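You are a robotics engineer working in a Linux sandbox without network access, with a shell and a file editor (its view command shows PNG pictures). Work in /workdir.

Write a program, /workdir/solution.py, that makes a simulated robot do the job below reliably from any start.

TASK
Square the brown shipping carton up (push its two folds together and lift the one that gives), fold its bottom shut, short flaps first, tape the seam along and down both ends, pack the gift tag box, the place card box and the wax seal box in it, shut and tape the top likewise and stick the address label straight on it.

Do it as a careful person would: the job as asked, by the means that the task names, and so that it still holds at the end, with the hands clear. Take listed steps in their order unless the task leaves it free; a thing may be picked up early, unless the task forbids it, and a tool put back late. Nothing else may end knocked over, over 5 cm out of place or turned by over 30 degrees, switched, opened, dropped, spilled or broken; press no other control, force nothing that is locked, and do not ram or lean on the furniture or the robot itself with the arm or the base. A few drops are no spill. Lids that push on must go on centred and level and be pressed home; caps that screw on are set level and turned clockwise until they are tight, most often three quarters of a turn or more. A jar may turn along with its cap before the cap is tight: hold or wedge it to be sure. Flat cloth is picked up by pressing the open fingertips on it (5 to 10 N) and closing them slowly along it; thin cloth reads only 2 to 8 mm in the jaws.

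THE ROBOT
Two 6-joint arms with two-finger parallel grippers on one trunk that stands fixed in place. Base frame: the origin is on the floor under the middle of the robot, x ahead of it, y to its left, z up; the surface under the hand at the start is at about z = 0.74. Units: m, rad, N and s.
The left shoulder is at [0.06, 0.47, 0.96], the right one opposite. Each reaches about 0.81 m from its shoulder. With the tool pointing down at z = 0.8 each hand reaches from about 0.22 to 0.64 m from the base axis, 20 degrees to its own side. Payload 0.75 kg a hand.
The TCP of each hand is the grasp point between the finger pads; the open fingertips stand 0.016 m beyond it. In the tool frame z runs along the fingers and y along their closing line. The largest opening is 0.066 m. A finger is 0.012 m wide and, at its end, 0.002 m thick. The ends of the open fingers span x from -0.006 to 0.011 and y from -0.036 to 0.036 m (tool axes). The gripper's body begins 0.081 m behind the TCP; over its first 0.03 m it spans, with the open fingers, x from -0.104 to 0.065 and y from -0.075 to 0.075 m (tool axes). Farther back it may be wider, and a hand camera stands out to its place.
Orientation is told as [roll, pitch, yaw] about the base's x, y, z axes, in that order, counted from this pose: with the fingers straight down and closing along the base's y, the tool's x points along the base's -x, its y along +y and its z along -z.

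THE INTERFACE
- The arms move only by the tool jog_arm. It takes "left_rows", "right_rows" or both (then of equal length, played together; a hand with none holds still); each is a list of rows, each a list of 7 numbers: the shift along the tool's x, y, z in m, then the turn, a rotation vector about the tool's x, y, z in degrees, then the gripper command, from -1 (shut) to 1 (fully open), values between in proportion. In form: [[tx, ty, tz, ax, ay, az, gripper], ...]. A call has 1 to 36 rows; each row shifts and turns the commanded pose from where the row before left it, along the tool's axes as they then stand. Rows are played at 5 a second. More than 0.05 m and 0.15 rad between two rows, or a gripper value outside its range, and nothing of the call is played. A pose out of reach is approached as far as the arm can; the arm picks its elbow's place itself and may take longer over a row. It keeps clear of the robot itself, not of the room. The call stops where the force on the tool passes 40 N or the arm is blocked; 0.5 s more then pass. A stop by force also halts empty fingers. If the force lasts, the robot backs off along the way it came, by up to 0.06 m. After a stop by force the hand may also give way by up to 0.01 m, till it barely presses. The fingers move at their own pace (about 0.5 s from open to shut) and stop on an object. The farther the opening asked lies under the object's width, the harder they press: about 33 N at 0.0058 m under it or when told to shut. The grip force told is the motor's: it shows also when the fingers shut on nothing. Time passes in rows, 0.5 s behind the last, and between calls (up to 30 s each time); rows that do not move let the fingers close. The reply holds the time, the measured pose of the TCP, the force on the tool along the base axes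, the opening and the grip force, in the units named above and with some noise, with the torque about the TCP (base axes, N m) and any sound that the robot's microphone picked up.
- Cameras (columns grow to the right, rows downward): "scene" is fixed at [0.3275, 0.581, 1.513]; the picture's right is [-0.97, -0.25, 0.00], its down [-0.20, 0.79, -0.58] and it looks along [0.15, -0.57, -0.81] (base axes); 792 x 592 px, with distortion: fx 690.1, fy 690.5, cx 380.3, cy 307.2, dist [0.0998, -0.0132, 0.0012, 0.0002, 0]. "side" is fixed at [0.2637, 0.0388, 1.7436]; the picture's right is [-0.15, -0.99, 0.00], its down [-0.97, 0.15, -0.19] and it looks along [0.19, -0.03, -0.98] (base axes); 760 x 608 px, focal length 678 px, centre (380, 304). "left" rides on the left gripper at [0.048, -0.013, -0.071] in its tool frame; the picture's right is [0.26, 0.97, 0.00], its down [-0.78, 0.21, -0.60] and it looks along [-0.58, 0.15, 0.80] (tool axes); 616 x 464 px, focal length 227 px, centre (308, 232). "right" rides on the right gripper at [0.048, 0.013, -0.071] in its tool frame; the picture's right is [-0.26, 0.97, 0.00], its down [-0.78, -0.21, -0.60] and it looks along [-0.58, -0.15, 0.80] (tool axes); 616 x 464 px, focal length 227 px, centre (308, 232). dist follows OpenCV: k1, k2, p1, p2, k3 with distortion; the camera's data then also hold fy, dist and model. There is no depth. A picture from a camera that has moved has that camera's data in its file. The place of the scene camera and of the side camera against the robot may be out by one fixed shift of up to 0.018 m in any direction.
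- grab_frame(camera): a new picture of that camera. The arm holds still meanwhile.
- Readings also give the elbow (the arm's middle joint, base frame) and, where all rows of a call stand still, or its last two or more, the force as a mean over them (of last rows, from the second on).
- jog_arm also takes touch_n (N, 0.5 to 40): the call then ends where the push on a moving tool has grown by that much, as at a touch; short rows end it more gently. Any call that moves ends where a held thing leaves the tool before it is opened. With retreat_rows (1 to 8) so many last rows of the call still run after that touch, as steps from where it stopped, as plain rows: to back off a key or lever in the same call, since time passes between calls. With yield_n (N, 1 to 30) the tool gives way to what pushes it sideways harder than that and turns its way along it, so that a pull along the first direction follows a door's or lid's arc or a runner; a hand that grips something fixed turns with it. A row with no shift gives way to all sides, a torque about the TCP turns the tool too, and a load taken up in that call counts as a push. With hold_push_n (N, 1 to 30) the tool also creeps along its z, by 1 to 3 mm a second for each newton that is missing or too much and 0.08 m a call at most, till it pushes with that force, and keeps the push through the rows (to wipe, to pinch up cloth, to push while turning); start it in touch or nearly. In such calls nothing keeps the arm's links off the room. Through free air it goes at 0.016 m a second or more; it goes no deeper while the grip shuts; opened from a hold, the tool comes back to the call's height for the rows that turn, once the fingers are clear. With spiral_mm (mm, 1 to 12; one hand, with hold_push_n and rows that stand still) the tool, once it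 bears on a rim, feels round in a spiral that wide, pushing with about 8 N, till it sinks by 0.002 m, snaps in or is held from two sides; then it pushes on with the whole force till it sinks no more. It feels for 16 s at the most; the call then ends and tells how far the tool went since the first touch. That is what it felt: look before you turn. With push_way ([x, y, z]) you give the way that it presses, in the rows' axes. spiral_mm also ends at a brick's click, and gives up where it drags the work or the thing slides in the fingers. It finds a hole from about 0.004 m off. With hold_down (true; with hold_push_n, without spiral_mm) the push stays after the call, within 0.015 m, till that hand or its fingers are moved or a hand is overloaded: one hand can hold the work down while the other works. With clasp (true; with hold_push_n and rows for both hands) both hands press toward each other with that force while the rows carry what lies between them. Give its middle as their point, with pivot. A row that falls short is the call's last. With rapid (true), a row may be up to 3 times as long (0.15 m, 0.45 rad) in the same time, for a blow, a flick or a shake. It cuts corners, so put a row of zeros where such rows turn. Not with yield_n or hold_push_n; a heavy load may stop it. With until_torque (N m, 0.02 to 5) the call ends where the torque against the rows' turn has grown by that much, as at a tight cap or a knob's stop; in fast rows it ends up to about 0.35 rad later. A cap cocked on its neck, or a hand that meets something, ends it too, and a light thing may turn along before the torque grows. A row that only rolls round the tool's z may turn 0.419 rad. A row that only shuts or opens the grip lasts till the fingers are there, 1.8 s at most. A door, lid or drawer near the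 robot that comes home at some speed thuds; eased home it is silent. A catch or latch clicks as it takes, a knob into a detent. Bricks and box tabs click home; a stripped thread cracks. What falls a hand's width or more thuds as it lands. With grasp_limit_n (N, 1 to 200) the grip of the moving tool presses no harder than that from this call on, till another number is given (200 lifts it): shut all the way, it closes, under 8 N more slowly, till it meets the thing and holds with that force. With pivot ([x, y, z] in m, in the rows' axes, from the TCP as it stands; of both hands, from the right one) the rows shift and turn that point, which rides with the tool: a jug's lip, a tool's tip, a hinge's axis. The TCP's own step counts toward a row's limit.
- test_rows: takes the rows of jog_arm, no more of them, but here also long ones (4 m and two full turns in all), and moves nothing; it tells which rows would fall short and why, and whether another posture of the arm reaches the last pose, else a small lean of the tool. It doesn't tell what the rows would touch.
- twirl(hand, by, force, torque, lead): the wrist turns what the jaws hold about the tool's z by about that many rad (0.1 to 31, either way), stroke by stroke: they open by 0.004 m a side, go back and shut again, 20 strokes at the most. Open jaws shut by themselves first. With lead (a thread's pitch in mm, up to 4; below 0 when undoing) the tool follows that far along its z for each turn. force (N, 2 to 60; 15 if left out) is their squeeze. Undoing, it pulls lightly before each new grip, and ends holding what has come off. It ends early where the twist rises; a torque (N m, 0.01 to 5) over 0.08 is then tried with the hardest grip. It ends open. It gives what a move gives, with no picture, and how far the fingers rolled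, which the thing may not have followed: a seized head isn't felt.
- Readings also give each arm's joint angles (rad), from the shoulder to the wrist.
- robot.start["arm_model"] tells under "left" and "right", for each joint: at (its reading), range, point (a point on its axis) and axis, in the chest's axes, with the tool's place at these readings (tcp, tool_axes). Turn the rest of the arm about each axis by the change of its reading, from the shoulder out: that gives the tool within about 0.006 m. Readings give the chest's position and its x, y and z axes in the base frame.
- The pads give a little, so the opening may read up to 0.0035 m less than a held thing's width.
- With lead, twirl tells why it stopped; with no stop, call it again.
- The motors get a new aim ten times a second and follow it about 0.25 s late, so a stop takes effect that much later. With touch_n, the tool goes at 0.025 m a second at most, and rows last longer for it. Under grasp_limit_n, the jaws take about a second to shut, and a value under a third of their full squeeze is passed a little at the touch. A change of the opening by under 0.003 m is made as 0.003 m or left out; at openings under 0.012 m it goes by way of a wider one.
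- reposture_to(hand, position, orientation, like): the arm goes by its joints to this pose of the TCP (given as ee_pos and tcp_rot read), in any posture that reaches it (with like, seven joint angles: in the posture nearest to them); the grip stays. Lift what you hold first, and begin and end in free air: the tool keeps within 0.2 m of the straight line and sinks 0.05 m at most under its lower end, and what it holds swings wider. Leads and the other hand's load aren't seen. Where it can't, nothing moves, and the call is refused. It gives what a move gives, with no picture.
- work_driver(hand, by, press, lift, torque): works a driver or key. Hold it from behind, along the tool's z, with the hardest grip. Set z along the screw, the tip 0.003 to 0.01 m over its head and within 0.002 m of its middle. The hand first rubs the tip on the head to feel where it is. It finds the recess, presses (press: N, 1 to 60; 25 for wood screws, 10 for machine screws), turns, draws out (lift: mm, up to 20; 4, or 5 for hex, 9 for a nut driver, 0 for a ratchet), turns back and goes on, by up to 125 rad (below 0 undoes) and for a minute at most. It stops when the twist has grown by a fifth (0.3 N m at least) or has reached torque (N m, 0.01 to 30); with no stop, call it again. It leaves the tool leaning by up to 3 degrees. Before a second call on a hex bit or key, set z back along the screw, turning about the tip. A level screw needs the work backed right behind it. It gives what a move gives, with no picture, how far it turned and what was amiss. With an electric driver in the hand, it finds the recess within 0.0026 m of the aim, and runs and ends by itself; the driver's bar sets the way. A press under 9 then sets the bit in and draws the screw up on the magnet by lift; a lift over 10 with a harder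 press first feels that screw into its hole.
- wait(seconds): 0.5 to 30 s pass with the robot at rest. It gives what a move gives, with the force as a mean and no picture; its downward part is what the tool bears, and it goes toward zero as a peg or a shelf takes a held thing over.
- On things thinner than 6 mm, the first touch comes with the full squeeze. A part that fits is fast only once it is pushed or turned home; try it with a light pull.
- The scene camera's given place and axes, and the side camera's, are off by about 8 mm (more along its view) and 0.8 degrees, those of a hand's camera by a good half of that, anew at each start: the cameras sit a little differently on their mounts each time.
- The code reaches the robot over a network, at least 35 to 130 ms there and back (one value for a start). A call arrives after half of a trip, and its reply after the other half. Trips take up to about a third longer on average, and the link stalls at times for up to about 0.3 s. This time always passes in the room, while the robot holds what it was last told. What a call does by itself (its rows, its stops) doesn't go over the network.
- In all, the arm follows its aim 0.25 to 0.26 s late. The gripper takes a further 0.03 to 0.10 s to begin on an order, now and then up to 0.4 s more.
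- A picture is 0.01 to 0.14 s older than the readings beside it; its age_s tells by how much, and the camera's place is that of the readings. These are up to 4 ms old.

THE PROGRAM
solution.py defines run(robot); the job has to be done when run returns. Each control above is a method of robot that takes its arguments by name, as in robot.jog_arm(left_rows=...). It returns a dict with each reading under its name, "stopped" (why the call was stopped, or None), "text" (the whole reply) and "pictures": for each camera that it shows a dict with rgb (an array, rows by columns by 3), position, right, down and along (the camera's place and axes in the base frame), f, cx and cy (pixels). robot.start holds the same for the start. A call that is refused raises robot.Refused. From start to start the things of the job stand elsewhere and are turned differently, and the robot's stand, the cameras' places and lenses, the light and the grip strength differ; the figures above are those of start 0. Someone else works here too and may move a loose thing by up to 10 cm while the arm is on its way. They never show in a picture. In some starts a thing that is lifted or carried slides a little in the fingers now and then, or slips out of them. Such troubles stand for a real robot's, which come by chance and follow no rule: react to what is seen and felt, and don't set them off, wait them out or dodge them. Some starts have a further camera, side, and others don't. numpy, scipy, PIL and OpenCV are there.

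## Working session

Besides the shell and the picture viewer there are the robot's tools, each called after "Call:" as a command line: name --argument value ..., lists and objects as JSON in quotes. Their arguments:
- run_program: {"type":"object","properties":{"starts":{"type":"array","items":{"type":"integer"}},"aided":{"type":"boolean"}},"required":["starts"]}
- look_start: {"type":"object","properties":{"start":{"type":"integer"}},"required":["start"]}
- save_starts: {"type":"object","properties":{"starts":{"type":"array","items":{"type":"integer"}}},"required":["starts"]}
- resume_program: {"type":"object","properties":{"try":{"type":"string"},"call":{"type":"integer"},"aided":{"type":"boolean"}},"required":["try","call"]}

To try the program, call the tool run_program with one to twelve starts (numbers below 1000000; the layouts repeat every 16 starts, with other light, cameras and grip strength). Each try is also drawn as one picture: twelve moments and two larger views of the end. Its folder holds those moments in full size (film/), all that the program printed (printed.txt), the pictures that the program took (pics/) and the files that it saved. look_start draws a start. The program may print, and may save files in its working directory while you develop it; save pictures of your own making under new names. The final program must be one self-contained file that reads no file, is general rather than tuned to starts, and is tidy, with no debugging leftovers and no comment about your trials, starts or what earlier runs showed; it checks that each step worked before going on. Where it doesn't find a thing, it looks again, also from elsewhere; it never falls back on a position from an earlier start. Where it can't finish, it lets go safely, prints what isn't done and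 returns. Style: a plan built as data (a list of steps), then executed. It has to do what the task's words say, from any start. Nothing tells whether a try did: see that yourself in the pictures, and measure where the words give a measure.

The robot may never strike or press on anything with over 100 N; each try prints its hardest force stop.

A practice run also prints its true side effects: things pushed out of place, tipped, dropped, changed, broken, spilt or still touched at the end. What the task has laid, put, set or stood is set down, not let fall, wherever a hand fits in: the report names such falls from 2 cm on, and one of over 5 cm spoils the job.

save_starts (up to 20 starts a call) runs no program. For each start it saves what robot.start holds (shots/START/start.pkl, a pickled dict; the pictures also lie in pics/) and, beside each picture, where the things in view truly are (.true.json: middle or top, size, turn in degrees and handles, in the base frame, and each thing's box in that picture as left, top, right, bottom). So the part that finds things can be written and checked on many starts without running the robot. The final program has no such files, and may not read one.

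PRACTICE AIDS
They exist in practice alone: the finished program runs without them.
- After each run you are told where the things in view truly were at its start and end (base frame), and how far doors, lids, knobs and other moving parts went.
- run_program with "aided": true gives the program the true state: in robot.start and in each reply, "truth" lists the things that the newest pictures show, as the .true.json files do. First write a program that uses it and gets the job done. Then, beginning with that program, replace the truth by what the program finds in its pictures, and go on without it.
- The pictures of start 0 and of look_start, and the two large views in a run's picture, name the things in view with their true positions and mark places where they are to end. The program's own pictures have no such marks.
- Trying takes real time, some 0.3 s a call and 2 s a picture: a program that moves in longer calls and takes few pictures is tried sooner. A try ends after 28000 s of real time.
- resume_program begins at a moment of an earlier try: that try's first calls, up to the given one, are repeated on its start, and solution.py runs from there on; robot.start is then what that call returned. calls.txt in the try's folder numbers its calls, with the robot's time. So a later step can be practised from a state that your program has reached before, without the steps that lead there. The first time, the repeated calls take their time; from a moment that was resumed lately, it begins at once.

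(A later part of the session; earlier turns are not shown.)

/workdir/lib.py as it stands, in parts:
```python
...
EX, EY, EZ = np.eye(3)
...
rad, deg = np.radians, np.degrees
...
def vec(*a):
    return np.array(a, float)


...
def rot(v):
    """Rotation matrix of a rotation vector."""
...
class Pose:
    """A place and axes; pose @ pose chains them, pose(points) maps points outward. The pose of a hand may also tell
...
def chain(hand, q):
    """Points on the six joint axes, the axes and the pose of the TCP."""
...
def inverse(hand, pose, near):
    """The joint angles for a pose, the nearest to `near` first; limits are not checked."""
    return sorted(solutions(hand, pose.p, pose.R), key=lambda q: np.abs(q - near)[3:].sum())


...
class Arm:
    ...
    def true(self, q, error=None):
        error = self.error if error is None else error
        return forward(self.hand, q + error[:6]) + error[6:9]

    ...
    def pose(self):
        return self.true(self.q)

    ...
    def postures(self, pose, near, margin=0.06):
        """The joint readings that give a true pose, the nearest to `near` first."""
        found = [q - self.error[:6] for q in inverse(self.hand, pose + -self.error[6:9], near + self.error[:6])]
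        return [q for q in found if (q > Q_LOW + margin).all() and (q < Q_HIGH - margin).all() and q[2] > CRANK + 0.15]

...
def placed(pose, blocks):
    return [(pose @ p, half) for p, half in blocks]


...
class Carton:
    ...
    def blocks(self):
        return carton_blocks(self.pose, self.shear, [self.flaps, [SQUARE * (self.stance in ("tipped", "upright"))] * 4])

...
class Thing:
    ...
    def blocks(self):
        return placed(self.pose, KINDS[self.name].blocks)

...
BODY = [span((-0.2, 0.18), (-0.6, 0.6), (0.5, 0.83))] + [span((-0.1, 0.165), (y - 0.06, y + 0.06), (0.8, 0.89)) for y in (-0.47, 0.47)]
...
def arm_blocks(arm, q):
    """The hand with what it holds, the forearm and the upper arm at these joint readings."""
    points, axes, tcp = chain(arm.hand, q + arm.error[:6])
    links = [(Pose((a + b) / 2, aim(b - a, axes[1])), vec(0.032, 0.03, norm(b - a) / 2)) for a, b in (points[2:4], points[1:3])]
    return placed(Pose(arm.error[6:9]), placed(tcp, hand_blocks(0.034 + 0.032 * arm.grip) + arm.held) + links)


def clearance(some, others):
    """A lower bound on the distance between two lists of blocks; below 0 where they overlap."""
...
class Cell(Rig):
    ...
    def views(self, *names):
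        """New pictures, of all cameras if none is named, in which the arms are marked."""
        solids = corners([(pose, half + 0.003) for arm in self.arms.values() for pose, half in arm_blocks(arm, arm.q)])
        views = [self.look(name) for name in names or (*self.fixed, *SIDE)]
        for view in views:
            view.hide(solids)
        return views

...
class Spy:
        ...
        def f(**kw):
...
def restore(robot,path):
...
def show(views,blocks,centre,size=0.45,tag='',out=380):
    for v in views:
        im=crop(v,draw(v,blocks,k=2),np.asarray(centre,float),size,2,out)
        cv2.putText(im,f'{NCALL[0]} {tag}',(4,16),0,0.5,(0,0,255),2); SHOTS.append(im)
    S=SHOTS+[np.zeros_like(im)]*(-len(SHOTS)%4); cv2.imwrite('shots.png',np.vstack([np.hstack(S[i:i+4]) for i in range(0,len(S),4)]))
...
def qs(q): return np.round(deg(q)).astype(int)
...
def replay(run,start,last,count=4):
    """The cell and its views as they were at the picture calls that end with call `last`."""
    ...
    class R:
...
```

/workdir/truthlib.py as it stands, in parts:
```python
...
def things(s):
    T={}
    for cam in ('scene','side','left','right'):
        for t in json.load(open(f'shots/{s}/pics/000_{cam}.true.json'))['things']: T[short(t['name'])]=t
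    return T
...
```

```bash
cd /workdir; for d in runs/093_start*; do echo "== $d"; grep -h "NO SIDE\|TROUBLE\|STOP\|tape_shares\|--- end\|Error\|check_hold .-0.0[678]\|  label\|askew" $d/out.txt | cut -c1-170; done
```

```text
== runs/093_start100
[196]   check_hold [-0.0794 -0.0276 -0.002 ] [0.  2.4 0. ] gap 0.0218 s=0.42
[196]   gun_legs askew 0.9
[209]   gun_legs askew 0.9
[232]   check_hold [-0.0785 -0.0276 -0.0022] [0.  3.3 0. ] gap 0.0224 s=0.41
[246]   tape_shares [1. 1. 1.] tails [50, 40]
[442]   check_hold [-0.0786 -0.0276  0.0007] [0.  0.2 0. ] gap 0.0218 s=0.42
[442]   gun_legs askew 1.1
[455]   gun_legs askew 1.0
[475]   check_hold [-0.0797 -0.0276  0.0011] [ 0. -2.  0.] gap 0.0221 s=0.46
[489]   tape_shares [1. 1. 1.] tails [70, 80]
[504] TROUBLE the label has not come off the feeder @take_label:2157
[529] TROUBLE the label has not come off the feeder @take_label:2157
[554] TROUBLE the label has not come off the feeder @take_label:2157
== runs/093_start101
[174]   check_hold [-0.0801 -0.0276  0.0038] [0.  1.1 0. ] gap 0.0219 s=0.57
[174]   gun_legs askew 1.0
[187]   gun_legs askew 1.0
[228]   tape_shares [1. 1. 0.] tails [40, 0]
[228] TROUBLE the tape does not run along the seam and down both ends @tape_seam:2095
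[256]   check_hold [-0.0792 -0.0276  0.0017] [0.  2.2 0. ] gap 0.0219 s=0.56
[256]   gun_legs askew 1.2
[269]   gun_legs askew 1.2
[291]   check_hold [-0.0825 -0.0276  0.0017] [0.  1.8 0. ] gap 0.0234 s=0.51
[305]   tape_shares [1. 1. 1.] tails [60, 60]
[515]   check_hold [-0.0803 -0.0276  0.0033] [0.  1.2 0. ] gap 0.0219 s=0.52
[515]   gun_legs askew 1.2
[528]   gun_legs askew 1.2
[548]   check_hold [-0.0829 -0.0276  0.0031] [0.  1.6 0. ] gap 0.023 s=0.49
[562]   tape_shares [1. 1. 1.] tails [80, 80]
[605]   label [1. 5. 1.] 0.2 0.94
--- end [call 605 t=870.9]
== runs/093_start103
NO SIDE
[157]   check_hold [-0.081  -0.0276  0.0005] [0.  3.2 0. ] gap 0.0219 s=0.51
[157]   gun_legs askew 1.0
[168]   gun_legs askew 1.0
[174] TROUBLE a move was cut short: out of reach @play:534<glide:546<move:560<run_tape:2070
[188]   check_hold [-0.0828 -0.0276  0.0001] [0.  3.6 0. ] gap 0.0219 s=0.51
[188]   gun_legs askew 1.1
[199]   gun_legs askew 1.0
[205] TROUBLE a move was cut short: out of reach @play:534<glide:546<move:560<run_tape:2070
[220]   check_hold [-0.0854 -0.0276 -0.0004] [0.  3.4 0. ] gap 0.0218 s=0.52
[220]   gun_legs askew 1.2
[231]   gun_legs askew 1.0
[237] TROUBLE a move was cut short: out of reach @play:534<glide:546<move:560<run_tape:2070
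== runs/093_start104
NO SIDE
[71] TROUBLE the carton is still flat @lift_fold:1527
[96] TROUBLE the carton is still flat @lift_fold:1527
[249]   check_hold [-0.0829 -0.0276 -0.001 ] [ 0.  -1.4  0. ] gap 0.0221 s=0.59
[249]   gun_legs askew 1.4
[260]   gun_legs askew 1.6
[266] TROUBLE a move was cut short: out of reach @play:534<glide:546<move:560<run_tape:2070
[281]   check_hold [-0.0819 -0.0276 -0.0005] [ 0.  -1.5  0. ] gap 0.0221 s=0.47
[281]   gun_legs askew 1.2
[292]   gun_legs askew 1.2
[298] TROUBLE a move was cut short: out of reach @play:534<glide:546<move:560<run_tape:2070
[312]   check_hold [-0.0807 -0.0276  0.0013] [ 0.  -0.6  0. ] gap 0.022 s=0.48
[312]   gun_legs askew 1.1
[323]   gun_legs askew 1.1
[347]   check_hold [-0.0847 -0.0276  0.0003] [0.  0.6 0. ] gap 0.0234 s=0.54
[360]   tape_shares [1. 1. 0.] tails [60, 0]
[360] TROUBLE the tape does not run along the seam and down both ends @tape_seam:2095
== runs/093_start106
[186]   check_hold [-0.081  -0.0276 -0.003 ] [0.  4.1 0. ] gap 0.0218 s=0.70
[186]   gun_legs askew 0.9
[199]   gun_legs askew 1.0
[205] TROUBLE a move was cut short: out of reach @play:534<glide:546<move:560<run_tape:2070
[222]   check_hold [-0.0831 -0.0276 -0.0049] [0.  5.1 0. ] gap 0.0218 s=0.63
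[222]   gun_legs askew 1.0
[235]   gun_legs askew 1.0
[241] TROUBLE a move was cut short: out of reach @play:534<glide:546<move:560<run_tape:2070
[258]   check_hold [-0.0847 -0.0276 -0.0053] [0.  5.3 0. ] gap 0.0218 s=0.62
[258]   gun_legs askew 1.0
[271]   gun_legs askew 1.0
[277] TROUBLE a move was cut short: out of reach @play:534<glide:546<move:560<run_tape:2070
== runs/093_start107
NO SIDE
[179]   check_hold [-0.0774 -0.0276  0.0017] [0.  1.1 0. ] gap 0.022 s=0.46
[179]   gun_legs askew 1.5
[190]   gun_legs askew 1.5
[210]   check_hold [-0.0764 -0.0276  0.0011] [0.  1.6 0. ] gap 0.0223 s=0.47
[223]   tape_shares [1. 1. 1.] tails [60, 40]
[321] STOP stopped in row 5 (right hand): the held thing left the tool; the commanded pose is now the measured one
[321] TROUBLE a move was cut short: stopped in row 5 (right hand): the held thing left the tool; the commanded pose is now the measured one @play:534<glide:546<move:560<t
[427]   check_hold [-0.0808 -0.0276  0.0029] [0. 0. 0.] gap 0.0217 s=0.43
[427]   gun_legs askew 1.3
[438]   gun_legs askew 1.4
[457]   check_hold [-0.0798 -0.0276  0.0024] [ 0.  -0.2  0. ] gap 0.022 s=0.44
[470]   tape_shares [1. 1. 1.] tails [80, 80]
[508]   label [ 1.  8. -0.] 0.2 0.92
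--- end [call 508 t=803.2]
== runs/093_start109
NO SIDE
[58] TROUBLE the carton is still flat @lift_fold:1527
[214]   check_hold [-0.081  -0.0276  0.0015] [0.  1.2 0. ] gap 0.0219 s=0.41
[214]   gun_legs askew 1.3
[225]   gun_legs askew 1.3
[231] TROUBLE a move was cut short: out of reach @play:534<glide:546<move:560<run_tape:2070
[245]   check_hold [-0.0833 -0.0276  0.0009] [0.  0.9 0. ] gap 0.0219 s=0.44
[245]   gun_legs askew 1.3
[256]   gun_legs askew 1.3
[279]   check_hold [-0.0844 -0.0276 -0.0005] [ 0.  -3.3  0. ] gap 0.0232 s=0.46
[292]   tape_shares [1. 1. 1.] tails [60, 40]
[402] STOP stopped in row 5 (right hand): the held thing left the tool; the commanded pose is now the measured one
[402] TROUBLE a move was cut short: stopped in row 5 (right hand): the held thing left the tool; the commanded pose is now the measured one @play:534<glide:546<move:560<t
[509]   check_hold [-0.0796 -0.0276  0.0012] [0.  0.7 0. ] gap 0.0219 s=0.45
[509]   gun_legs askew 1.6
[520]   gun_legs askew 1.6
[539]   check_hold [-0.0805 -0.0276 -0.0009] [ 0.  -2.6  0. ] gap 0.0226 s=0.42
[552]   tape_shares [1. 1. 1.] tails [80, 60]
[590]   label [ 2. -1.  1.] 0.0 0.92
--- end [call 590 t=915.2]
== runs/093_start110
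NO SIDE
[172]   check_hold [-0.077  -0.0276  0.001 ] [0.  2.9 0. ] gap 0.0218 s=0.51
[172]   gun_legs askew 0.9
[183]   gun_legs askew 0.9
[189] TROUBLE a move was cut short: out of reach @play:534<glide:546<move:560<run_tape:2070
[203]   check_hold [-0.0784 -0.0276  0.0012] [0.  3.2 0. ] gap 0.0218 s=0.51
[203]   gun_legs askew 0.9
[214]   gun_legs askew 1.0
[220] TROUBLE a move was cut short: out of reach @play:534<glide:546<move:560<run_tape:2070
[247]   check_hold [-0.0796 -0.0276  0.0008] [0.  2.8 0. ] gap 0.0218 s=0.49
[247]   gun_legs askew 0.9
[258]   gun_legs askew 1.0
[264] TROUBLE a move was cut short: out of reach @play:534<glide:546<move:560<run_tape:2070
== runs/093_start38
[179]   check_hold [-0.0827 -0.0276  0.0007] [0.  3.4 0. ] gap 0.0219 s=0.44
[179]   gun_legs askew 0.9
[192]   gun_legs askew 1.0
[212]   check_hold [-0.084  -0.0276  0.    ] [0.  4.4 0. ] gap 0.0226 s=0.42
[226]   tape_shares [0.95 1.   1.  ] tails [60, 40]
[367] TROUBLE the short flaps have not stayed folded @fold_short_flaps:1856
[477]   check_hold [-0.0828 -0.0276  0.0016] [0.  2.7 0. ] gap 0.0219 s=0.42
[477]   gun_legs askew 1.7
[490]   gun_legs askew 1.7
[511]   check_hold [-0.0852 -0.0276  0.0011] [0.  4.9 0. ] gap 0.0224 s=0.39
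[525]   tape_shares [1. 1. 1.] tails [80, 60]
[564]   label [-0.  3.  0.] 0.1 0.94
--- end [call 564 t=861.2]
== runs/093_start96
[121] TROUBLE the short flaps have not stayed folded @fold_short_flaps:1856
[159] TROUBLE the short flaps have not stayed folded @fold_short_flaps:1856
[213] TROUBLE the carton is not to be seen @locate:1227<fold_short_flaps:1855
== runs/093_start97
[264]   check_hold [-0.0801 -0.0276 -0.001 ] [0.  2.6 0. ] gap 0.0219 s=0.46
[264]   gun_legs askew 1.9
[277]   gun_legs askew 1.9
[299]   check_hold [-0.0795 -0.0276 -0.0008] [0. 5. 0.] gap 0.0221 s=0.42
[313]   tape_shares [1. 1. 1.] tails [60, 40]
[534] TROUBLE the tape gun is not where it was @approach:1169<take:1680<tape_seam:2088
[544] TROUBLE the work is out of reach @begin:1154<approach:1162<take:1680<tape_seam:2088
[554] TROUBLE the work is out of reach @begin:1154<approach:1162<take:1680<tape_seam:2088
== runs/093_start99
[202]   check_hold [-0.0786 -0.0276  0.007 ] [0.  0.9 0. ] gap 0.0216 s=0.26
[202]   gun_legs askew 1.1
[215]   gun_legs askew 1.2
[236]   check_hold [-0.0786 -0.0276  0.007 ] [0.  0.9 0. ] gap 0.022 s=0.24
[250]   tape_shares [1.  1.  0.5] tails [0, 20]
[250] TROUBLE the tape does not run along the seam and down both ends @tape_seam:2095
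[276]   check_hold [-0.0764 -0.0276  0.0064] [0.  0.9 0. ] gap 0.0216 s=0.28
[276]   gun_legs askew 1.7
[289]   gun_legs askew 1.7
[295] TROUBLE a move was cut short: out of reach @play:534<glide:546<move:560<run_tape:2070
[311]   check_hold [-0.0788 -0.0276  0.0064] [0.  1.1 0. ] gap 0.0216 s=0.28
[311]   gun_legs askew 1.5
[324]   gun_legs askew 1.6
[330] TROUBLE a move was cut short: out of reach @play:534<glide:546<move:560<run_tape:2070
```

```bash
cd /workdir; sed -n '/\[168\]/,/\[175\]/p' runs/093_start103/out.txt | cut -c1-400; cat lg.py; python3 lg.py 93 103 168 175 right; sed -n '/\[199\]/,/\[206\]/p' runs/093_start106/out.txt | cut -c1-400;  python3 lg.py 93 106 199 205 right
```

```text
[168]   gun_legs askew 1.0
[172]   >> ['heard: rip, rip, rip, rip']
[173]   >> ['heard: rip']
[174]   >> ["right hand out of reach, approached as far as the arm can: row 12 (row 12: the arm would meet the robot's body; short by 0.004 m and 0.0 rad)"]
[174] TROUBLE a move was cut short: out of reach @play:534<glide:546<move:560<run_tape:2070
[175]   >> ['heard: rip']
# lg.py run start first last: per-call state from the log
import sys,glob; from lib import *
d=glob.glob(f'/workdir/runs/{int(sys.argv[1]):03d}_start{sys.argv[2]}')[0]; L=pickle.load(open(d+'/log.pkl','rb'))
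for e in L:
    if int(sys.argv[3])<=e['n']<=int(sys.argv[4]) and e['name']!='grab_frame':
        r=e['rep']; out=[]
        for h in (sys.argv[5:] or e['hands'] or SIDE):
            a=e['arms'][h]; q=inverse(h,read_pose(r,h),np.delete(r[h+'_joint angles'],2))[0]; P=forward(h,q+a['err'][:6])+a['err'][6:9]; G=forward(h,a['aim']+a['err'][:6])+a['err'][6:9]
            out.append(f"{h[0]} {np.round(P(TIP),3)} e{np.round((P(TIP)-G(TIP))*1e3).astype(int)} r{np.round(deg(rotvec(P.R@G.R.T))).astype(int)} q{qs(q)} F{np.round(r[h+'_wrist_force']).astype(int)} g{r[h+'_finger_gap']*1e3:.1f}")
        print(e['n'],e['name'][:4],r['t'],' | '.join(out),r.get('heard',''))
169 jog_ 272.4 r [0.388 0.076 0.916] e[0 1 3] r[0 0 0] q[ 75  42  80 -93  52 -64] F[ 2  4 17] g0.0 
170 jog_ 273.3 r [0.388 0.076 0.916] e[0 1 3] r[0 0 0] q[ 75  42  80 -94  51 -64] F[ 1  5 17] g0.0 
171 jog_ 275.3 r [0.388 0.076 0.916] e[0 1 3] r[ 0 -1  0] q[ 75  42  80 -94  52 -64] F[ 2  4 17] g0.0 
172 jog_ 283.2 r [0.388 0.076 0.916] e[0 1 3] r[ 0 -1  0] q[ 75  42  80 -94  52 -64] F[ 1  1 17] g0.0 rip, rip, rip, rip
173 jog_ 284.6 r [0.388 0.076 0.916] e[0 1 3] r[ 0 -1  0] q[ 75  42  80 -94  52 -64] F[ 0  2 17] g0.0 rip
174 jog_ 287.6 r [0.33  0.063 0.915] e[-1  3  2] r[0 0 1] q[ 81  38  88 -93  57 -59] F[ 1 -1 14] g0.0 
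175 jog_ 288.9 r [0.33  0.063 0.915] e[0 0 0] r[0 0 0] q[ 81  38  88 -93  57 -59] F[ 2 -1 13] g0.0 rip
[199]   gun_legs askew 1.0
[203]   >> ['heard: rip, rip, rip, rip']
[204]   >> ['heard: rip']
[205]   >> ["right hand out of reach, approached as far as the arm can: row 12 (row 12: the arm would meet the robot's body; short by 0.007 m and 0.017 rad)"]
[205] TROUBLE a move was cut short: out of reach @play:534<glide:546<move:560<run_tape:2070
[206]   >> ['heard: rip']
200 jog_ 283.4 r [0.402 0.101 0.916] e[0 0 2] r[1 0 0] q[  73   40   85 -104   40  -57] F[ 0  2 19] g0.0 
201 jog_ 284.2 r [0.402 0.101 0.916] e[0 0 2] r[1 0 0] q[  73   40   85 -104   40  -57] F[ 1  3 19] g0.0 
202 jog_ 286.3 r [0.402 0.101 0.916] e[0 0 2] r[1 0 0] q[  73   40   85 -104   39  -56] F[ 1  2 19] g0.0 
203 jog_ 294.4 r [0.402 0.101 0.916] e[0 0 2] r[1 0 0] q[  73   40   85 -104   40  -56] F[ 0  1 18] g0.0 rip, rip, rip, rip
204 jog_ 295.8 r [0.402 0.101 0.916] e[0 0 2] r[1 0 0] q[  73   40   85 -104   40  -56] F[ 1  1 18] g0.0 rip
205 jog_ 298.8 r [0.345 0.082 0.915] e[-1  1  2] r[ 1 -1  0] q[  79   35   95 -106   45  -51] F[ 0  2 13] g0.0 
```

```bash
cd /workdir; grep -n "BODY" src/*.py | head; sed -n '/^BODY/,/^$/p' src/e_shapes.py; cat src/e_shapes.py; cat src/g_site.py
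```

```text
src/e_shapes.py:3:BODY = [span((-0.2, 0.18), (-0.6, 0.6), (0.5, 0.83))] + [span((-0.1, 0.165), (y - 0.06, y + 0.06), (0.8, 0.89)) for y in (-0.47, 0.47)]
src/f_cell.py:89:        blocks = placed(Pose((self.left.error[6:9] + self.right.error[6:9]) / 2), BODY) + [span((x + 0.245, x + 0.5), (y - 0.25, y + 0.25), (0.7, 1.0))]
BODY = [span((-0.2, 0.18), (-0.6, 0.6), (0.5, 0.83))] + [span((-0.1, 0.165), (y - 0.06, y + 0.06), (0.8, 0.89)) for y in (-0.47, 0.47)]

# ---------------------------------------------------------------- the shapes of the arms

BODY = [span((-0.2, 0.18), (-0.6, 0.6), (0.5, 0.83))] + [span((-0.1, 0.165), (y - 0.06, y + 0.06), (0.8, 0.89)) for y in (-0.47, 0.47)]


def hand_blocks(opening):
    fingers = [span(x, sorted((k * opening / 2, k * (opening / 2 + thick))), z) for k in (-1, 1) for x, thick, z in (
        ((-0.002, 0.009), 0.003, (0.008, 0.016)), ((-0.007, 0.014), 0.009, (-0.006, 0.008)),
        ((-0.015, 0.021), 0.017, (-0.026, -0.006)), ((-0.027, 0.033), 0.028, (-0.07, -0.026)))]
    return fingers + [span((-0.03, 0.045), (-0.075, 0.075), (-0.1, -0.07)), span((0.035, 0.062), (-0.025, 0.025), (-0.09, -0.068)),
                      span((-0.105, -0.03), (-0.022, 0.022), (-0.14, -0.095)), span((-0.035, 0.035), (-0.04, 0.04), (-0.225, -0.1))]


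def hand_points():
    """Points on the outside of the hand. The fingers taper, so only the rear corners of their blocks count."""
    solids = corners(hand_blocks(0.02))
    return np.vstack([TIP] + [solid[::2] for solid in solids[:8]] + solids[8:] + [(a[::2] + a[1::2]) / 2 for a in solids[8:]])


def arm_blocks(arm, q):
    """The hand with what it holds, the forearm and the upper arm at these joint readings."""
    points, axes, tcp = chain(arm.hand, q + arm.error[:6])
    links = [(Pose((a + b) / 2, aim(b - a, axes[1])), vec(0.032, 0.03, norm(b - a) / 2)) for a, b in (points[2:4], points[1:3])]
    return placed(Pose(arm.error[6:9]), placed(tcp, hand_blocks(0.034 + 0.032 * arm.grip) + arm.held) + links)


def clearance(some, others):
    """A lower bound on the distance between two lists of blocks; below 0 where they overlap."""
    (pa, Ra, ha), (pb, Rb, hb) = ((np.array([p.p for p, _ in blocks]), np.array([p.R.T for p, _ in blocks]),
                                   np.array([half for _, half in blocks])) for blocks in (some, others))
    Ra, Rb = np.broadcast_arrays(Ra[:, None], Rb[None])
    crossed = np.cross(Ra[:, :, :, None], Rb[:, :, None]).reshape(*Ra.shape[:2], 9, 3)
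    length = norm(crossed, axis=-1, keepdims=True)
    axes = np.concatenate([Ra, Rb, np.where(length > 1e-3, crossed / (length + 1e-12), EZ)], 2)
    reach = ((np.abs(axes @ Ra.swapaxes(2, 3)) * ha[:, None, None]).sum(-1)
             + (np.abs(axes @ Rb.swapaxes(2, 3)) * hb[None, :, None]).sum(-1))
    return (np.abs((axes * (pb[None] - pa[:, None])[:, :, None]).sum(-1)) - reach).max(-1).min()
# ---------------------------------------------------------------- where the carton should be

REACH = 0.585                                           # how far from the shoulder a wrist works well
DETOUR = 1.2                                            # what it costs to have the carton moved once more
FIELD_CORNER, FIELD_STEP = vec(0.1, -0.6, TABLE), 0.004


def lack(margin, wanted):
    """A cost that is 0 while a margin is as wide as wanted, and 1 when it is used up."""
    return np.maximum(0, 1 - margin / wanted) ** 2


def room_field(cell):
    """On a grid over the table: how far it is to the nearest thing other than the carton."""
    x, y, z = (low + np.arange(0, size, FIELD_STEP) for low, size in zip(FIELD_CORNER, (0.7, 1.2, 0.12)))
    field = np.inf
    for pose, half in cell.obstacles("carton"):
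        beside = (np.abs((table_grid(x, y, TABLE) - pose.p) @ pose.R) - half)[..., :2].max(-1)
        field = np.minimum(field, np.maximum(beside[..., None], z - pose.p[2] - half[2]))
    return field


def site_costs(cell, carton, sites, hands=(), blocks=()):
    """How badly each site (x, y, yaw) suits some work, which is told for the carton where it is: the carton has to be on
    the table, the hands ([(arm, pose)]) at ease, and all of them and the further blocks clear of the other things."""
    turns = Rotation.from_euler("z", sites[:, 2:] - carton.x[2]).as_matrix()

    def moved(points, which=slice(None)):
        return (np.reshape(points, (-1, 3)) - carton.x[:3] * (1, 1, 0)) @ turns[which].swapaxes(1, 2) + sites[which, None] * (1, 1, 0)

    cost = lack(moved(carton.feet())[..., 0].min(1) - cell.edge, 0.015)
    for arm in {arm for arm, _ in hands}:
        poses = [pose for other, pose in hands if other is arm]
        places, axes = moved([pose.p for pose in poses]) - arm.error[6:9], turns[:, None] @ [pose.R for pose in poses]
        cost += lack(REACH - norm(places - HAND * axes[..., 2] - shoulder(arm.hand), axis=-1).max(1), 0.02)
        cost += lack(arm.ease(solutions(arm.hand, places, axes) - arm.error[:6]).max(0).min(1) - 0.1, 0.12)
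    blocks = [*carton.blocks(), *blocks]
    points = np.vstack([surface(blocks, 0.02), *corners(blocks), *(pose(hand_points()) for _, pose in hands)])
    points, room, field = points[points[:, 2] < TABLE + 0.11], np.full(len(sites), -0.03), room_field(cell)
    for some in np.array_split(np.flatnonzero(cost < cost.min() + 5), 20):
        room[some] = map_coordinates(field, (moved(points, some) - FIELD_CORNER).T / FIELD_STEP, order=0, mode="nearest").min(0)
    return cost + lack(room, 0.02) + 2 * lack(room, 0.007)


def best_site(cell, carton, needs, wishes=()):
    """The carton at the best site, and how much better that is than where it is. The needs, and the wishes of later
    work, are functions that give the costs of sites."""
    axes = np.arange(cell.edge + 0.04, 0.6, 0.014), np.arange(-0.2, 0.26, 0.014), rad(np.arange(-105, -54, 5))
    sites = np.vstack([np.stack(np.meshgrid(*axes), -1).reshape(-1, 3), carton.x[:3]])
    costs = 2 * norm(sites[:, :2] - carton.x[:2], axis=1) + 0.5 * np.abs(wrap(sites[:, 2] - carton.x[2]))
    costs += sum(need(cell, carton, sites) for need in needs) + sum(np.minimum(DETOUR, wish(cell, carton, sites)) for wish in wishes)
    return carton.at(sites[costs.argmin()]), costs[-1] - costs.min()


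def holding(*hands):
    """The need to keep these holds ((arm, pose)) on the carton."""
    return lambda cell, carton, sites: site_costs(cell, carton, sites, hands)


def slide(cell, arms, carton, site, lead=0.0, speed=0.05):
    """The hands, as they hold the carton, take it over the table to a site."""
    distance, turn = carton.level.gap(site.level)
    steps = np.linspace(0, 1, int(max(distance / 0.02, turn / 0.1)) + 2)[1:]
    paths = {arm: [carton.level.toward(site.level, t) @ carton.level.inv() @ arm.goal for t in steps] for arm in arms}
    cell.move({arm: [pose.pushing(arm.push + lead * unit(path[-1].p - arm.goal.p)) for pose in path] for arm, path in paths.items()}, speed)
    cell.things["carton"] = site


def flap_holds(cell, carton):
    """For each hand that is to slide the open carton, the poses in which it may pinch a short flap by its free edge."""
    if carton.stance == "lying":
        up = carton.level.R @ vec(np.cos(carton.shear), 0, np.sin(carton.shear))
        point = carton.pose((-LENGTH / 2 - 0.001, 0.026 - HEIGHT / 2 - FLAP, 0.001)) + 0.105 * up
        return {cell.right: [tips_at(point, aim(carton.w * np.cos(rad(lean)) - up * np.sin(rad(lean)), roll * up))
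                             for lean in (48, 38, 56) for roll in (-1, 1)]}
    flaps = {arm: carton.hinge(2 + arm.side) @ Pose(R=rot(carton.flaps[2 + arm.side] * EY)) for arm in (cell.left, cell.right)}
    return {arm: [tips_at(flap((FLAP - 0.022) * EZ), aim(carton.w * np.sin(rad(lean)) - flap.R[:, 2] * np.cos(rad(lean)), roll * carton.w))
                  for lean, roll in ((20, -1), (20, 1), (32, -1), (5, -1), (-12, -1))] for arm, flap in flaps.items()}


def bring(cell, need, *wishes):
    """If the open carton is badly placed for some work, takes it by its short flaps and slides it to a better site."""
    carton = cell.carton
    if need(cell, carton, carton.x[None, :3])[0] < 0.6 * DETOUR:
        return carton
    holds = flap_holds(cell, carton)
    site, gain = best_site(cell, carton, [need, holding(*((arm, poses[0]) for arm, poses in holds.items()))], wishes)
    if gain < 0.6 * DETOUR:
        return carton
    ways, shift, arms = [], site.level @ carton.level.inv(), list(holds)
    for arm, poses in holds.items():
        arm.grip = grip_for(0.03)
        paths = [[backed(hold, 0.06) + 0.04 * EZ, backed(hold, 0.06), hold, shift @ hold, backed(shift @ hold, 0.05)] for hold in poses]
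        ways.append(Way(arm, paths, cell.obstacles("carton") + cell.table))
    cell.approach("carton", *ways)
    cell.move({way.arm: way.path[2] for way in ways}, 0.06)
    cell.pinch(*arms)
    slide(cell, arms, cell.carton, site, 1.5)
    cell.move({arm: eased([arm.goal]) for arm in arms})
    cell.release(arms, 0.025)
    cell.move({arm: backed(arm.goal, 0.06) for arm in arms}, 0.1)
    return cell.locate(cell.carton)
```

```bash
cd /workdir; cat > t1.py <<'EOF'
import glob; from lib import *
for d in sorted(glob.glob('runs/093_start*')):
    L=pickle.load(open(d+'/log.pkl','rb'))
    for e in L:
        a=e['arms']['right']
        if e['name']=='jog_arm' and e['hands']==['right'] and abs(a['push'][2]+13)<0.01:
            cell=restore(None,(93,e['n'],d.split('start')[1])); arm=cell.right
            cmd=Pose(*a['cmd']); q=inverse('right',cmd,a['aim'])[0]
            B=placed(Pose((cell.left.error[6:9]+cell.right.error[6:9])/2),BODY)
            bl=arm_blocks(arm,q); cs_=[[clearance([b],[c]) for c in B] for b in bl]; i,j=np.unravel_index(np.argmin(cs_),np.shape(cs_))
            t=[l for l in e['rep']['text'].split('\n') if 'reach' in l]
            pts=chain('right',q)[0]
            print(d[-3:],e['n'],qs(q),'wrist',np.round(pts[4],3),'clr',round(np.min(cs_)*1e3),i,j,'aim clr',round(clearance(arm_blocks(arm,a['aim']),B)*1e3),t[0][-45:] if t else 'ok')
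EOF
python3 t1.py
```

```text
100 214 [ 81  39  89 -94  48 -58] wrist [ 0.136 -0.003  0.973] clr 4 10 0 aim clr 18 ok
100 461 [  72   47   90 -113   43  -41] wrist [ 0.201 -0.026  0.903] clr 28 10 0 aim clr 32 ok
101 193 [ 78  39  89 -86  58 -58] wrist [ 0.156 -0.007  0.972] clr 13 10 0 aim clr 27 ok
101 275 [ 78  40  87 -84  59 -58] wrist [ 0.158 -0.002  0.972] clr 14 10 0 aim clr 28 ok
101 534 [  70   48   88 -100   51  -45] wrist [ 0.218 -0.025  0.9  ] clr 37 11 0 aim clr 44 ok
103 174 [ 81  39  89 -91  56 -60] wrist [ 0.13  -0.003  0.969] clr 13 10 0 aim clr 27 e robot's body; short by 0.004 m and 0.0 rad)
103 205 [ 81  40  88 -91  57 -60] wrist [ 0.131 -0.001  0.969] clr 13 10 0 aim clr 27 robot's body; short by 0.006 m and 0.017 rad)
103 237 [ 82  39  89 -91  57 -59] wrist [ 0.126 -0.003  0.969] clr 12 10 0 aim clr 26 e robot's body; short by 0.004 m and 0.0 rad)
104 266 [ 80  39  88 -79  63 -58] wrist [ 0.139 -0.     0.973] clr 5 10 0 aim clr 21 robot's body; short by 0.004 m and 0.017 rad)
104 298 [ 81  38  90 -80  61 -57] wrist [ 0.133 -0.007  0.974] clr 6 10 0 aim clr 19 e robot's body; short by 0.003 m and 0.0 rad)
104 329 [ 81  38  89 -80  61 -57] wrist [ 0.131 -0.005  0.974] clr 6 10 0 aim clr 19 ok
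106 205 [  79   36   96 -104   44  -52] wrist [ 0.147 -0.03   0.969] clr 10 10 0 aim clr 24 robot's body; short by 0.007 m and 0.017 rad)
106 241 [ 82  40  88 -92  54 -58] wrist [ 0.13  -0.001  0.969] clr 6 10 0 aim clr 21 robot's body; short by 0.007 m and 0.017 rad)
106 277 [ 82  40  88 -92  54 -58] wrist [0.13  0.001 0.969] clr 6 10 0 aim clr 21 robot's body; short by 0.006 m and 0.017 rad)
107 196 [  73   36   95 -103   39  -48] wrist [ 0.192 -0.039  0.972] clr 26 10 0 aim clr 40 ok
107 444 [ 71  48  89 -98  49 -42] wrist [ 0.212 -0.026  0.9  ] clr 37 11 0 aim clr 44 ok
109 231 [ 81  37  93 -91  54 -59] wrist [ 0.13  -0.018  0.972] clr 6 10 0 aim clr 19 e robot's body; short by 0.004 m and 0.0 rad)
109 262 [ 81  36  94 -91  54 -59] wrist [ 0.129 -0.02   0.971] clr 4 10 0 aim clr 18 ok
109 526 [  73   44   96 -108   50  -43] wrist [ 0.193 -0.048  0.902] clr 26 10 0 aim clr 28 ok
110 189 [ 83  39  89 -91  56 -56] wrist [ 0.118 -0.003  0.969] clr 7 10 0 aim clr 22 robot's body; short by 0.005 m and 0.017 rad)
110 220 [ 83  39  89 -91  56 -56] wrist [ 0.12  -0.003  0.969] clr 8 10 0 aim clr 22 robot's body; short by 0.005 m and 0.017 rad)
110 264 [ 83  39  90 -91  56 -56] wrist [ 0.118 -0.005  0.969] clr 7 10 0 aim clr 21 robot's body; short by 0.005 m and 0.017 rad)
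t38 198 [ 82  41  85 -84  59 -60] wrist [0.124 0.01  0.972] clr 6 10 0 aim clr 21 ok
t38 496 [ 75  48  89 -98  53 -46] wrist [ 0.184 -0.018  0.899] clr 27 10 0 aim clr 29 ok
t97 283 [  68   41   85 -104   36  -59] wrist [ 0.244 -0.022  0.971] clr 46 13 1 aim clr 47 ok
t99 221 [ 83  42  82 -87  59 -65] wrist [0.121 0.019 0.97 ] clr 11 10 0 aim clr 24 ok
t99 295 [ 82  44  81 -86  60 -65] wrist [0.128 0.021 0.963] clr 7 10 0 aim clr 27 e robot's body; short by 0.004 m and 0.0 rad)
t99 330 [ 83  43  83 -86  60 -64] wrist [0.122 0.018 0.966] clr 8 10 0 aim clr 25 robot's body; short by 0.007 m and 0.017 rad)
```

```bash
cd /workdir; cat > t1.py <<'EOF'
import glob; from lib import *
import copy
for d in sorted(glob.glob('runs/093_start*')):
    L=pickle.load(open(d+'/log.pkl','rb'))
    for e in L:
        a=e['arms']['right']
        if e['name']=='jog_arm' and e['hands']==['right'] and abs(a['push'][2]+13)<0.01:
            cell=restore(None,(93,e['n'],d.split('start')[1])); arm=cell.right; nom=copy.copy(arm); nom.error=np.zeros(15)
            cmd=Pose(*a['cmd']); q=inverse('right',cmd,a['aim'])[0]
            t=[l for l in e['rep']['text'].split('\n') if 'reach' in l]
            out=[]
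            for dl in (0,6,12):
                g=arm.true(a['aim']); p=g(vec(-0.001,0,0.016)); R=g.R@rot(rad(dl)*EY)
                if (R[:,2]@EZ)>(g.R[:,2]@EZ): R=g.R@rot(-rad(dl)*EY)
                g2=Pose(p-R@vec(-0.001,0,0.016),R); q2=arm.postures(g2,a['aim'])[0]; arm.push=a['push']
                out.append(round(clearance(arm_blocks(nom,q2+q-a['aim']),BODY)*1e3))
            print(d[-3:],e['n'],out,t[0][-22:] if t else 'ok')
EOF
python3 t1.py | sort -t'[' -k2 -n | head -24
```

```text
t99 295 [0, 13, 28] y 0.004 m and 0.0 rad)
t99 330 [1, 16, 31] 0.007 m and 0.017 rad)
106 241 [4, 19, 34] 0.007 m and 0.017 rad)
106 277 [4, 19, 34] 0.006 m and 0.017 rad)
109 262 [4, 19, 35] ok
103 237 [5, 20, 35] y 0.004 m and 0.0 rad)
104 298 [5, 20, 36] y 0.003 m and 0.0 rad)
104 329 [5, 20, 37] ok
109 231 [5, 20, 36] y 0.004 m and 0.0 rad)
110 189 [5, 20, 35] 0.005 m and 0.017 rad)
110 220 [5, 20, 35] 0.005 m and 0.017 rad)
110 264 [5, 20, 35] 0.005 m and 0.017 rad)
t99 221 [5, 20, 35] ok
103 174 [6, 19, 34] y 0.004 m and 0.0 rad)
103 205 [6, 19, 34] 0.006 m and 0.017 rad)
106 205 [6, 18, 33] 0.007 m and 0.017 rad)
t38 198 [6, 21, 37] ok
100 214 [7, 22, 38] ok
104 266 [7, 20, 36] 0.004 m and 0.017 rad)
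t38 496 [15, 12, 11] ok
101 193 [16, 29, 40] ok
101 275 [17, 30, 41] ok
107 196 [24, 38, 49] ok
109 526 [24, 21, 20] ok
```

```bash
cd /workdir; cat src/m_label.py; sed -n '/\[490\]/,$p' runs/093_start100/out.txt | cut -c1-200; python3 lg.py 93 100 490 504
```

```text
# ---------------------------------------------------------------- the address label

SLOPES = (55, 45, 35, 27)


def label_axes(ahead, slope, swing, roll):
    """The hand's axes with the label's end between the pads: it runs ahead and down, and the hand is swung in its plane."""
    R = aim(slant(ahead, slope), roll * np.cross(ahead, EZ))
    return rot(roll * rad(swing) * R[:, 1]) @ R


def label_place(carton):
    """The label's frame on the near top flap, along the seam."""
    return Pose(carton.top - 0.04 * carton.w, carton.level.R @ rot(-SQUARE * EZ))


def laying_path(carton, slope, swing, roll):
    """The label's far end comes down first and the rest follows it; then the fingers draw back."""
    first, touch = 0.04 - 0.065 * np.sin(rad(slope)), 0.065 * np.cos(rad(slope))
    steps = [(first, touch + over) for over in (0.053, 0.018, 0.003)] + [(-0.0244, 0.009), (-0.045, 0.009), (-0.06, 0.012), (-0.08, 0.04)]
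    return [tips_at(label_place(carton)((0, along, height)), label_axes(carton.u, slope, swing, roll)) for along, height in steps]


def laying_way(cell, swing, roll):
    """The hand lies as flat as the carton's top lets it."""
    paths = [laying_path(cell.carton, slope, swing, roll) for slope in SLOPES]
    return Way(cell.left, paths, cell.obstacles("carton") + placed(Pose(-0.008 * EZ), cell.carton.blocks()), 0.2)


def smoothing_path(carton, lean):
    """The fingertips press the label's far end, its middle and its near end."""
    def press(along, force, height):
        touch = pressing(label_place(carton)(along * EY), EZ, aim(slant(-carton.u, lean), -carton.u))
        return [touch + height * EZ, touch, touch.pushing(-force * EZ), touch, touch + height * EZ]

    far, middle, near = press(0.028, 6, 0.012), press(0.003, 9, 0.008), press(-0.026, 6, 0.025)
    return [far[0] + (0.05 * EZ + 0.01 * carton.u)] + far + middle + [middle[1] + 0.025 * EZ] + near + [near[-1] + 0.04 * EZ]


def take_label(cell):
    """The left hand pinches the label's free end and peels it off the feeder."""
    arm, feeder, _ = cell.left, cell.known("label feeder"), cell.known("carton")
    ahead, arm.grip, paths = feeder.pose.R[:, 1], -1.0, []
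    holds = [hold for hold in product((0, 25, -25, 45, -45), (1, -1)) if laying_way(cell, *hold).ease > 0.05]
    arm.grip, options = grip_for(0.05), [(slope, *hold) for slope in (*SLOPES, 22) for hold in holds]
    for slope, swing, roll in options:
        grasp = tips_at(feeder.pose((0, -0.072, 0.0765 + 0.006 * np.sin(rad(abs(swing))))), label_axes(ahead, slope, swing, roll))
        paths.append([backed(grasp, 0.025) + 0.05 * EZ, backed(grasp, 0.025), grasp, grasp + 0.006 * EZ,
                      grasp + (0.03 * EZ - 0.005 * ahead), grasp + 0.09 * EZ])
    way = Way(arm, paths, cell.obstacles("label feeder"), 0.15)
    cell.approach("label feeder", way)
    cell.move({arm: way.path[2]}, 0.04)
    arm.grip = -1.0
    cell.move({arm: way.path[3]}, 0.008)
    cell.stay([arm], 3)
    cell.move({arm: way.path[4:]}, 0.04)
    cell.label_hold = options[way.choice][1:]
    if agreement(cell.views(*cell.fixed, "left"), is_dark, cell.things["label feeder"].pose(FEEDER.patches[1][1])).mean() < 0.05:
        cell.release([arm], 0.03)
        raise Trouble("the label has not come off the feeder")
    cell.carry(arm, "label")


def stick_label(cell):
    """The left hand lays the label on the top; the right one presses it on, and holds it while the left one lets go."""
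    left, right = cell.left, cell.right
    if not left.carried:
        return
    cell.known("carton")
    lay = laying_way(cell, *cell.label_hold)
    cell.approach("carton", lay)
    cell.move({left: lay.path[2:4]}, 0.03)
    right.grip = grip_for(0.02)
    press = Way(right, [smoothing_path(cell.carton, lean) for lean in (12, 22, 32, 42)])
    cell.begin(press)
    cell.move({right: press.path[2:9]}, 0.035)
    cell.release([left], 0.012)
    cell.move({left: lay.path[4:]}, 0.03)
    cell.move({right: press.path[9:]}, 0.04)


def check_label(cell):
    """Looks at the label from up to three places."""
    cell.left.grip = cell.right.grip = 1.0
    for back in (0.25, 0.15, 0.35):
        cell.watch(cell.carton.top, 0.0, back)
        views = cell.views()
        place = label_place(cell.locate(cell.carton, views=views))
        label, support = Thing("label", place).fitted(views, WIDE)
        if support >= SEEN and label.pose.gap(place)[1] < rad(10):
            return
    raise Trouble("the label is not seen to lie straight on the top")
490 jog_ 742.8 l [0.291 0.439 0.886] e[-1 -1 -1] r[-1  0 -1] q[-38  -3 146  45  72   8] F[2 0 3] g49.6 
491 jog_ 743.8 l [0.291 0.441 0.836] e[-1  0 -1] r[0 1 0] q[-38   8 148  50  63  -3] F[3 2 4] g49.6 
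492 jog_ 744.6 l [0.293 0.441 0.838] e[1 1 1] r[0 0 0] q[-38   7 148  50  63  -3] F[ 4  3 -6] g49.6 
497 jog_ 747.4 l [0.296 0.422 0.82 ] e[-2  0 -1] r[0 0 0] q[-33  11 150  57  59  -7] F[2 3 3] g49.6 
498 jog_ 748.8 l [0.293 0.418 0.828] e[-6 -4  1] r[-1  0  0] q[-33   9 150  55  60  -5] F[-1 -2 -7] g0.0 
499 jog_ 750.0 l [0.293 0.418 0.828] e[-5 -3  1] r[0 0 0] q[-33   9 150  55  60  -5] F[ 0 -2 -7] g0.0 
500 jog_ 753.0 l [0.297 0.422 0.912] e[-1  0  1] r[ 0 -1 -1] q[-34 -10 146  47  74  15] F[-1 -1 -7] g0.0 
504 jog_ 755.2 l [0.297 0.422 0.913] e[-1  0  2] r[ 0 -1 -1] q[-33 -10 146  47  74  15] F[0 0 0] g28.9 
```

```bash
cd /workdir; sed -n '/^--- 16/,$p' runs/093_start100/out.txt | cut -c1-200; ls runs/093_start100/im | sed -n '/^49/p;/^50/p' | tr '\n' ' '; cat > t2.py <<'EOF'
from lib import *
L=pickle.load(open('runs/093_start100/log.pkl','rb'))
for e in L:
    if 488<=e['n']<=554 and e['rep'].get('truth'):
        for t in e['rep']['truth']:
            if 'label' in t['name']: print(e['n'],t['name'],t.get('middle'),t.get('yaw'))
EOF
python3 t2.py | uniq -f1 | head -30; sed -n '/^def replay/,$p;/^def show/,/^def /p' src/z_dev.py | head -40
```

```text
--- 16 take the address label [call 489 t=739.1]
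[496]   spot label feeder [0.3699 0.416  0.739 ] -94.7 s=0.58 d=[ 0. -1.]
[504] TROUBLE the label has not come off the feeder @take_label:2157
[509]   spot label feeder [0.3704 0.4159 0.7406] -94.4 s=0.56 d=[ 1. -0.]
[514]   spot upright [0.4453 0.0587] [-67.4  87.8  89.9  90.   89.8  90. ] s=0.80 d=[1. 1.]
[521]   spot label feeder [0.3708 0.4141 0.7395] -93.9 s=0.54 d=[ 0. -2.]
[529] TROUBLE the label has not come off the feeder @take_label:2157
[534]   spot label feeder [0.3704 0.416  0.7406] -94.3 s=0.55 d=[-0.  2.]
[539]   spot upright [0.4453 0.0588] [-67.4  88.   89.9  90.   89.8  89.9] s=0.78 d=[-0.  0.]
[546]   spot label feeder [0.3707 0.4144 0.7398] -93.9 s=0.56 d=[ 0. -2.]
[554] TROUBLE the label has not come off the feeder @take_label:2157
493_scene.png 494_side.png 495_left.png 496_right.png 501_scene.png 502_side.png 503_left.png 506_scene.png 507_side.png 508_left.png 509_right.png 488 address label None -94.0
488 label feeder None -94.0
489 address label None -94.0
489 label feeder None -94.0
490 address label None -94.0
490 label feeder None -94.0
491 address label None -94.0
491 label feeder None -94.0
492 address label None -94.0
492 label feeder None -94.0
493 address label None -94.0
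493 label feeder None -94.0
494 address label None -94.0
494 label feeder None -94.0
495 address label None -94.0
495 label feeder None -94.0
496 address label None -94.0
496 label feeder None -94.0
497 address label None -94.0
497 label feeder None -94.0
498 address label None -97.0
498 label feeder None -94.0
499 address label None -97.0
499 label feeder None -94.0
500 address label None -97.0
500 label feeder None -94.0
501 address label None -97.0
501 label feeder None -94.0
502 address label None -97.0
502 label feeder None -94.0
def show(views,blocks,centre,size=0.45,tag='',out=380):
    for v in views:
        im=crop(v,draw(v,blocks,k=2),np.asarray(centre,float),size,2,out)
        cv2.putText(im,f'{NCALL[0]} {tag}',(4,16),0,0.5,(0,0,255),2); SHOTS.append(im)
    S=SHOTS+[np.zeros_like(im)]*(-len(SHOTS)%4); cv2.imwrite('shots.png',np.vstack([np.hstack(S[i:i+4]) for i in range(0,len(S),4)]))
def cs(c): return f'{c.stance} {np.round(c.x[:2],4)} {np.round(deg(c.x[2:]),1)}'
def replay(run,start,last,count=4):
    """The cell and its views as they were at the picture calls that end with call `last`."""
    d=f'/workdir/runs/{run:03d}_start{start}'; L={e['n']:e for e in pickle.load(open(d+'/log.pkl','rb'))}; cell=restore(None,(run,last,start))
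    class R:
        def grab_frame(s,camera):
            n=max(n for n in L if n<=last and L[n]['name']=='grab_frame' and camera in L[n]['cams'])
            return dict(pictures={camera:dict(L[n]['cams'][camera],rgb=cv2.imread(f'{d}/im/{n:03d}_{camera}.png')[...,::-1].copy())})
    cell.robot=R(); return cell
```

```bash
cd /workdir; cat > t2.py <<'EOF'
from lib import *
import sys
cell=replay(93,100,496); v=cell.views(); f=cell.things['label feeder']
show([v[0],v[1],v[2]],f.blocks(),f.pose((0,-0.06,0.07)),0.2,'before',420)
cell=replay(93,100,503); v=cell.views(*cell.fixed,'left')
show([v[0],v[1],v[2]],[],f.pose((0,-0.06,0.07)),0.2,'after',420)
for run in (100,101,38,107,109):
  L=pickle.load(open(f'runs/093_start{run}/log.pkl','rb'))
  c=[e for e in L if e['state']['arms']['left']['carried']=='label'] or [L[499]]
  n=c[0]['n']; st=restore(None,(93,n,run)); f=st.things['label feeder']
  T=st and TRUTH
  print(run,'feeder',np.round(f.pose.p,4),round(deg(f.x[2]),1),'true',T['label_feeder'].get('pos'),{k:v for k,v in T['label_feeder'].items() if k in('centre','center','middle','top')},'mat',st.mat, getattr(st,'label_hold',None))
print(T['label_feeder'],T['address_label'])
EOF
python3 t2.py; sed -n '/^FEEDER/,/^$/p' src/d_models.py
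```

```text
100 feeder [0.3699 0.416  0.739 ] -94.7 true None {'centre': [0.348, 0.423, 0.777]} mat [0.488 0.072 0.74 ] None
101 feeder [0.3267 0.3585 0.7401] -73.2 true None {'centre': [0.34, 0.347, 0.777]} mat [0.452 0.092 0.74 ] (0, -1)
38 feeder [0.3485 0.259  0.7405] -118.7 true None {'centre': [0.346, 0.257, 0.777]} mat [ 0.468 -0.068  0.74 ] (45, 1)
107 feeder [0.4592 0.2864 0.7399] -59.9 true None {'centre': [0.468, 0.276, 0.777]} mat [0.556 0.04  0.74 ] (0, -1)
109 feeder [0.4299 0.3257 0.7397] -67.0 true None {'centre': [0.413, 0.298, 0.777]} mat [0.532 0.008 0.74 ] (0, -1)
{'name': 'label feeder', 'centre': [0.413, 0.298, 0.777], 'size': [0.12, 0.118, 0.075], 'yaw': -67.0, 'tilt': 0, 'foot_top_z': [0.74, 0.815], 'call': 568} {'name': 'address label', 'centre': [0.441, 0.074, 0.899], 'size': [0.05, 0.076, 0.0], 'yaw': -130.0, 'tilt': 42, 'foot_top_z': [0.872, 0.925], 'call': 569}
FEEDER = Kind([(dark_edge, corners([HOUSING])), (white_edge, corners([SHEET]))],
              [(is_dark, np.array([(x, y, 0.074) for x in (-0.042, 0, 0.042) for y in (-0.03, 0.008, 0.04) if x or y > 0])),
               (is_white, surface([span((-0.018, 0.018), (-0.046, -0.012), (0.0755, 0.0755))], 0.012))], [HOUSING, SHEET])
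NOTHING = Kind()
BOXES = ("gift tag box", "place card box", "wax seal box")
KINDS = {"tape gun": GUN, "label feeder": FEEDER, "board": Kind(blocks=[span((-0.11, 0.11), (-0.11, 0.11), (0, 0.008))]),
         "label": Kind([(white_edge, corners([(Pose(), SHEET[1])]))]),
         "gift tag box": box_kind((0.05, 0.085, 0.032), (-0.25, -0.13)), "place card box": box_kind((0.054, 0.1, 0.03), (0.35, -0.41)),
         "wax seal box": box_kind((0.045, 0.06, 0.036), (0.45, 0.5))}
```

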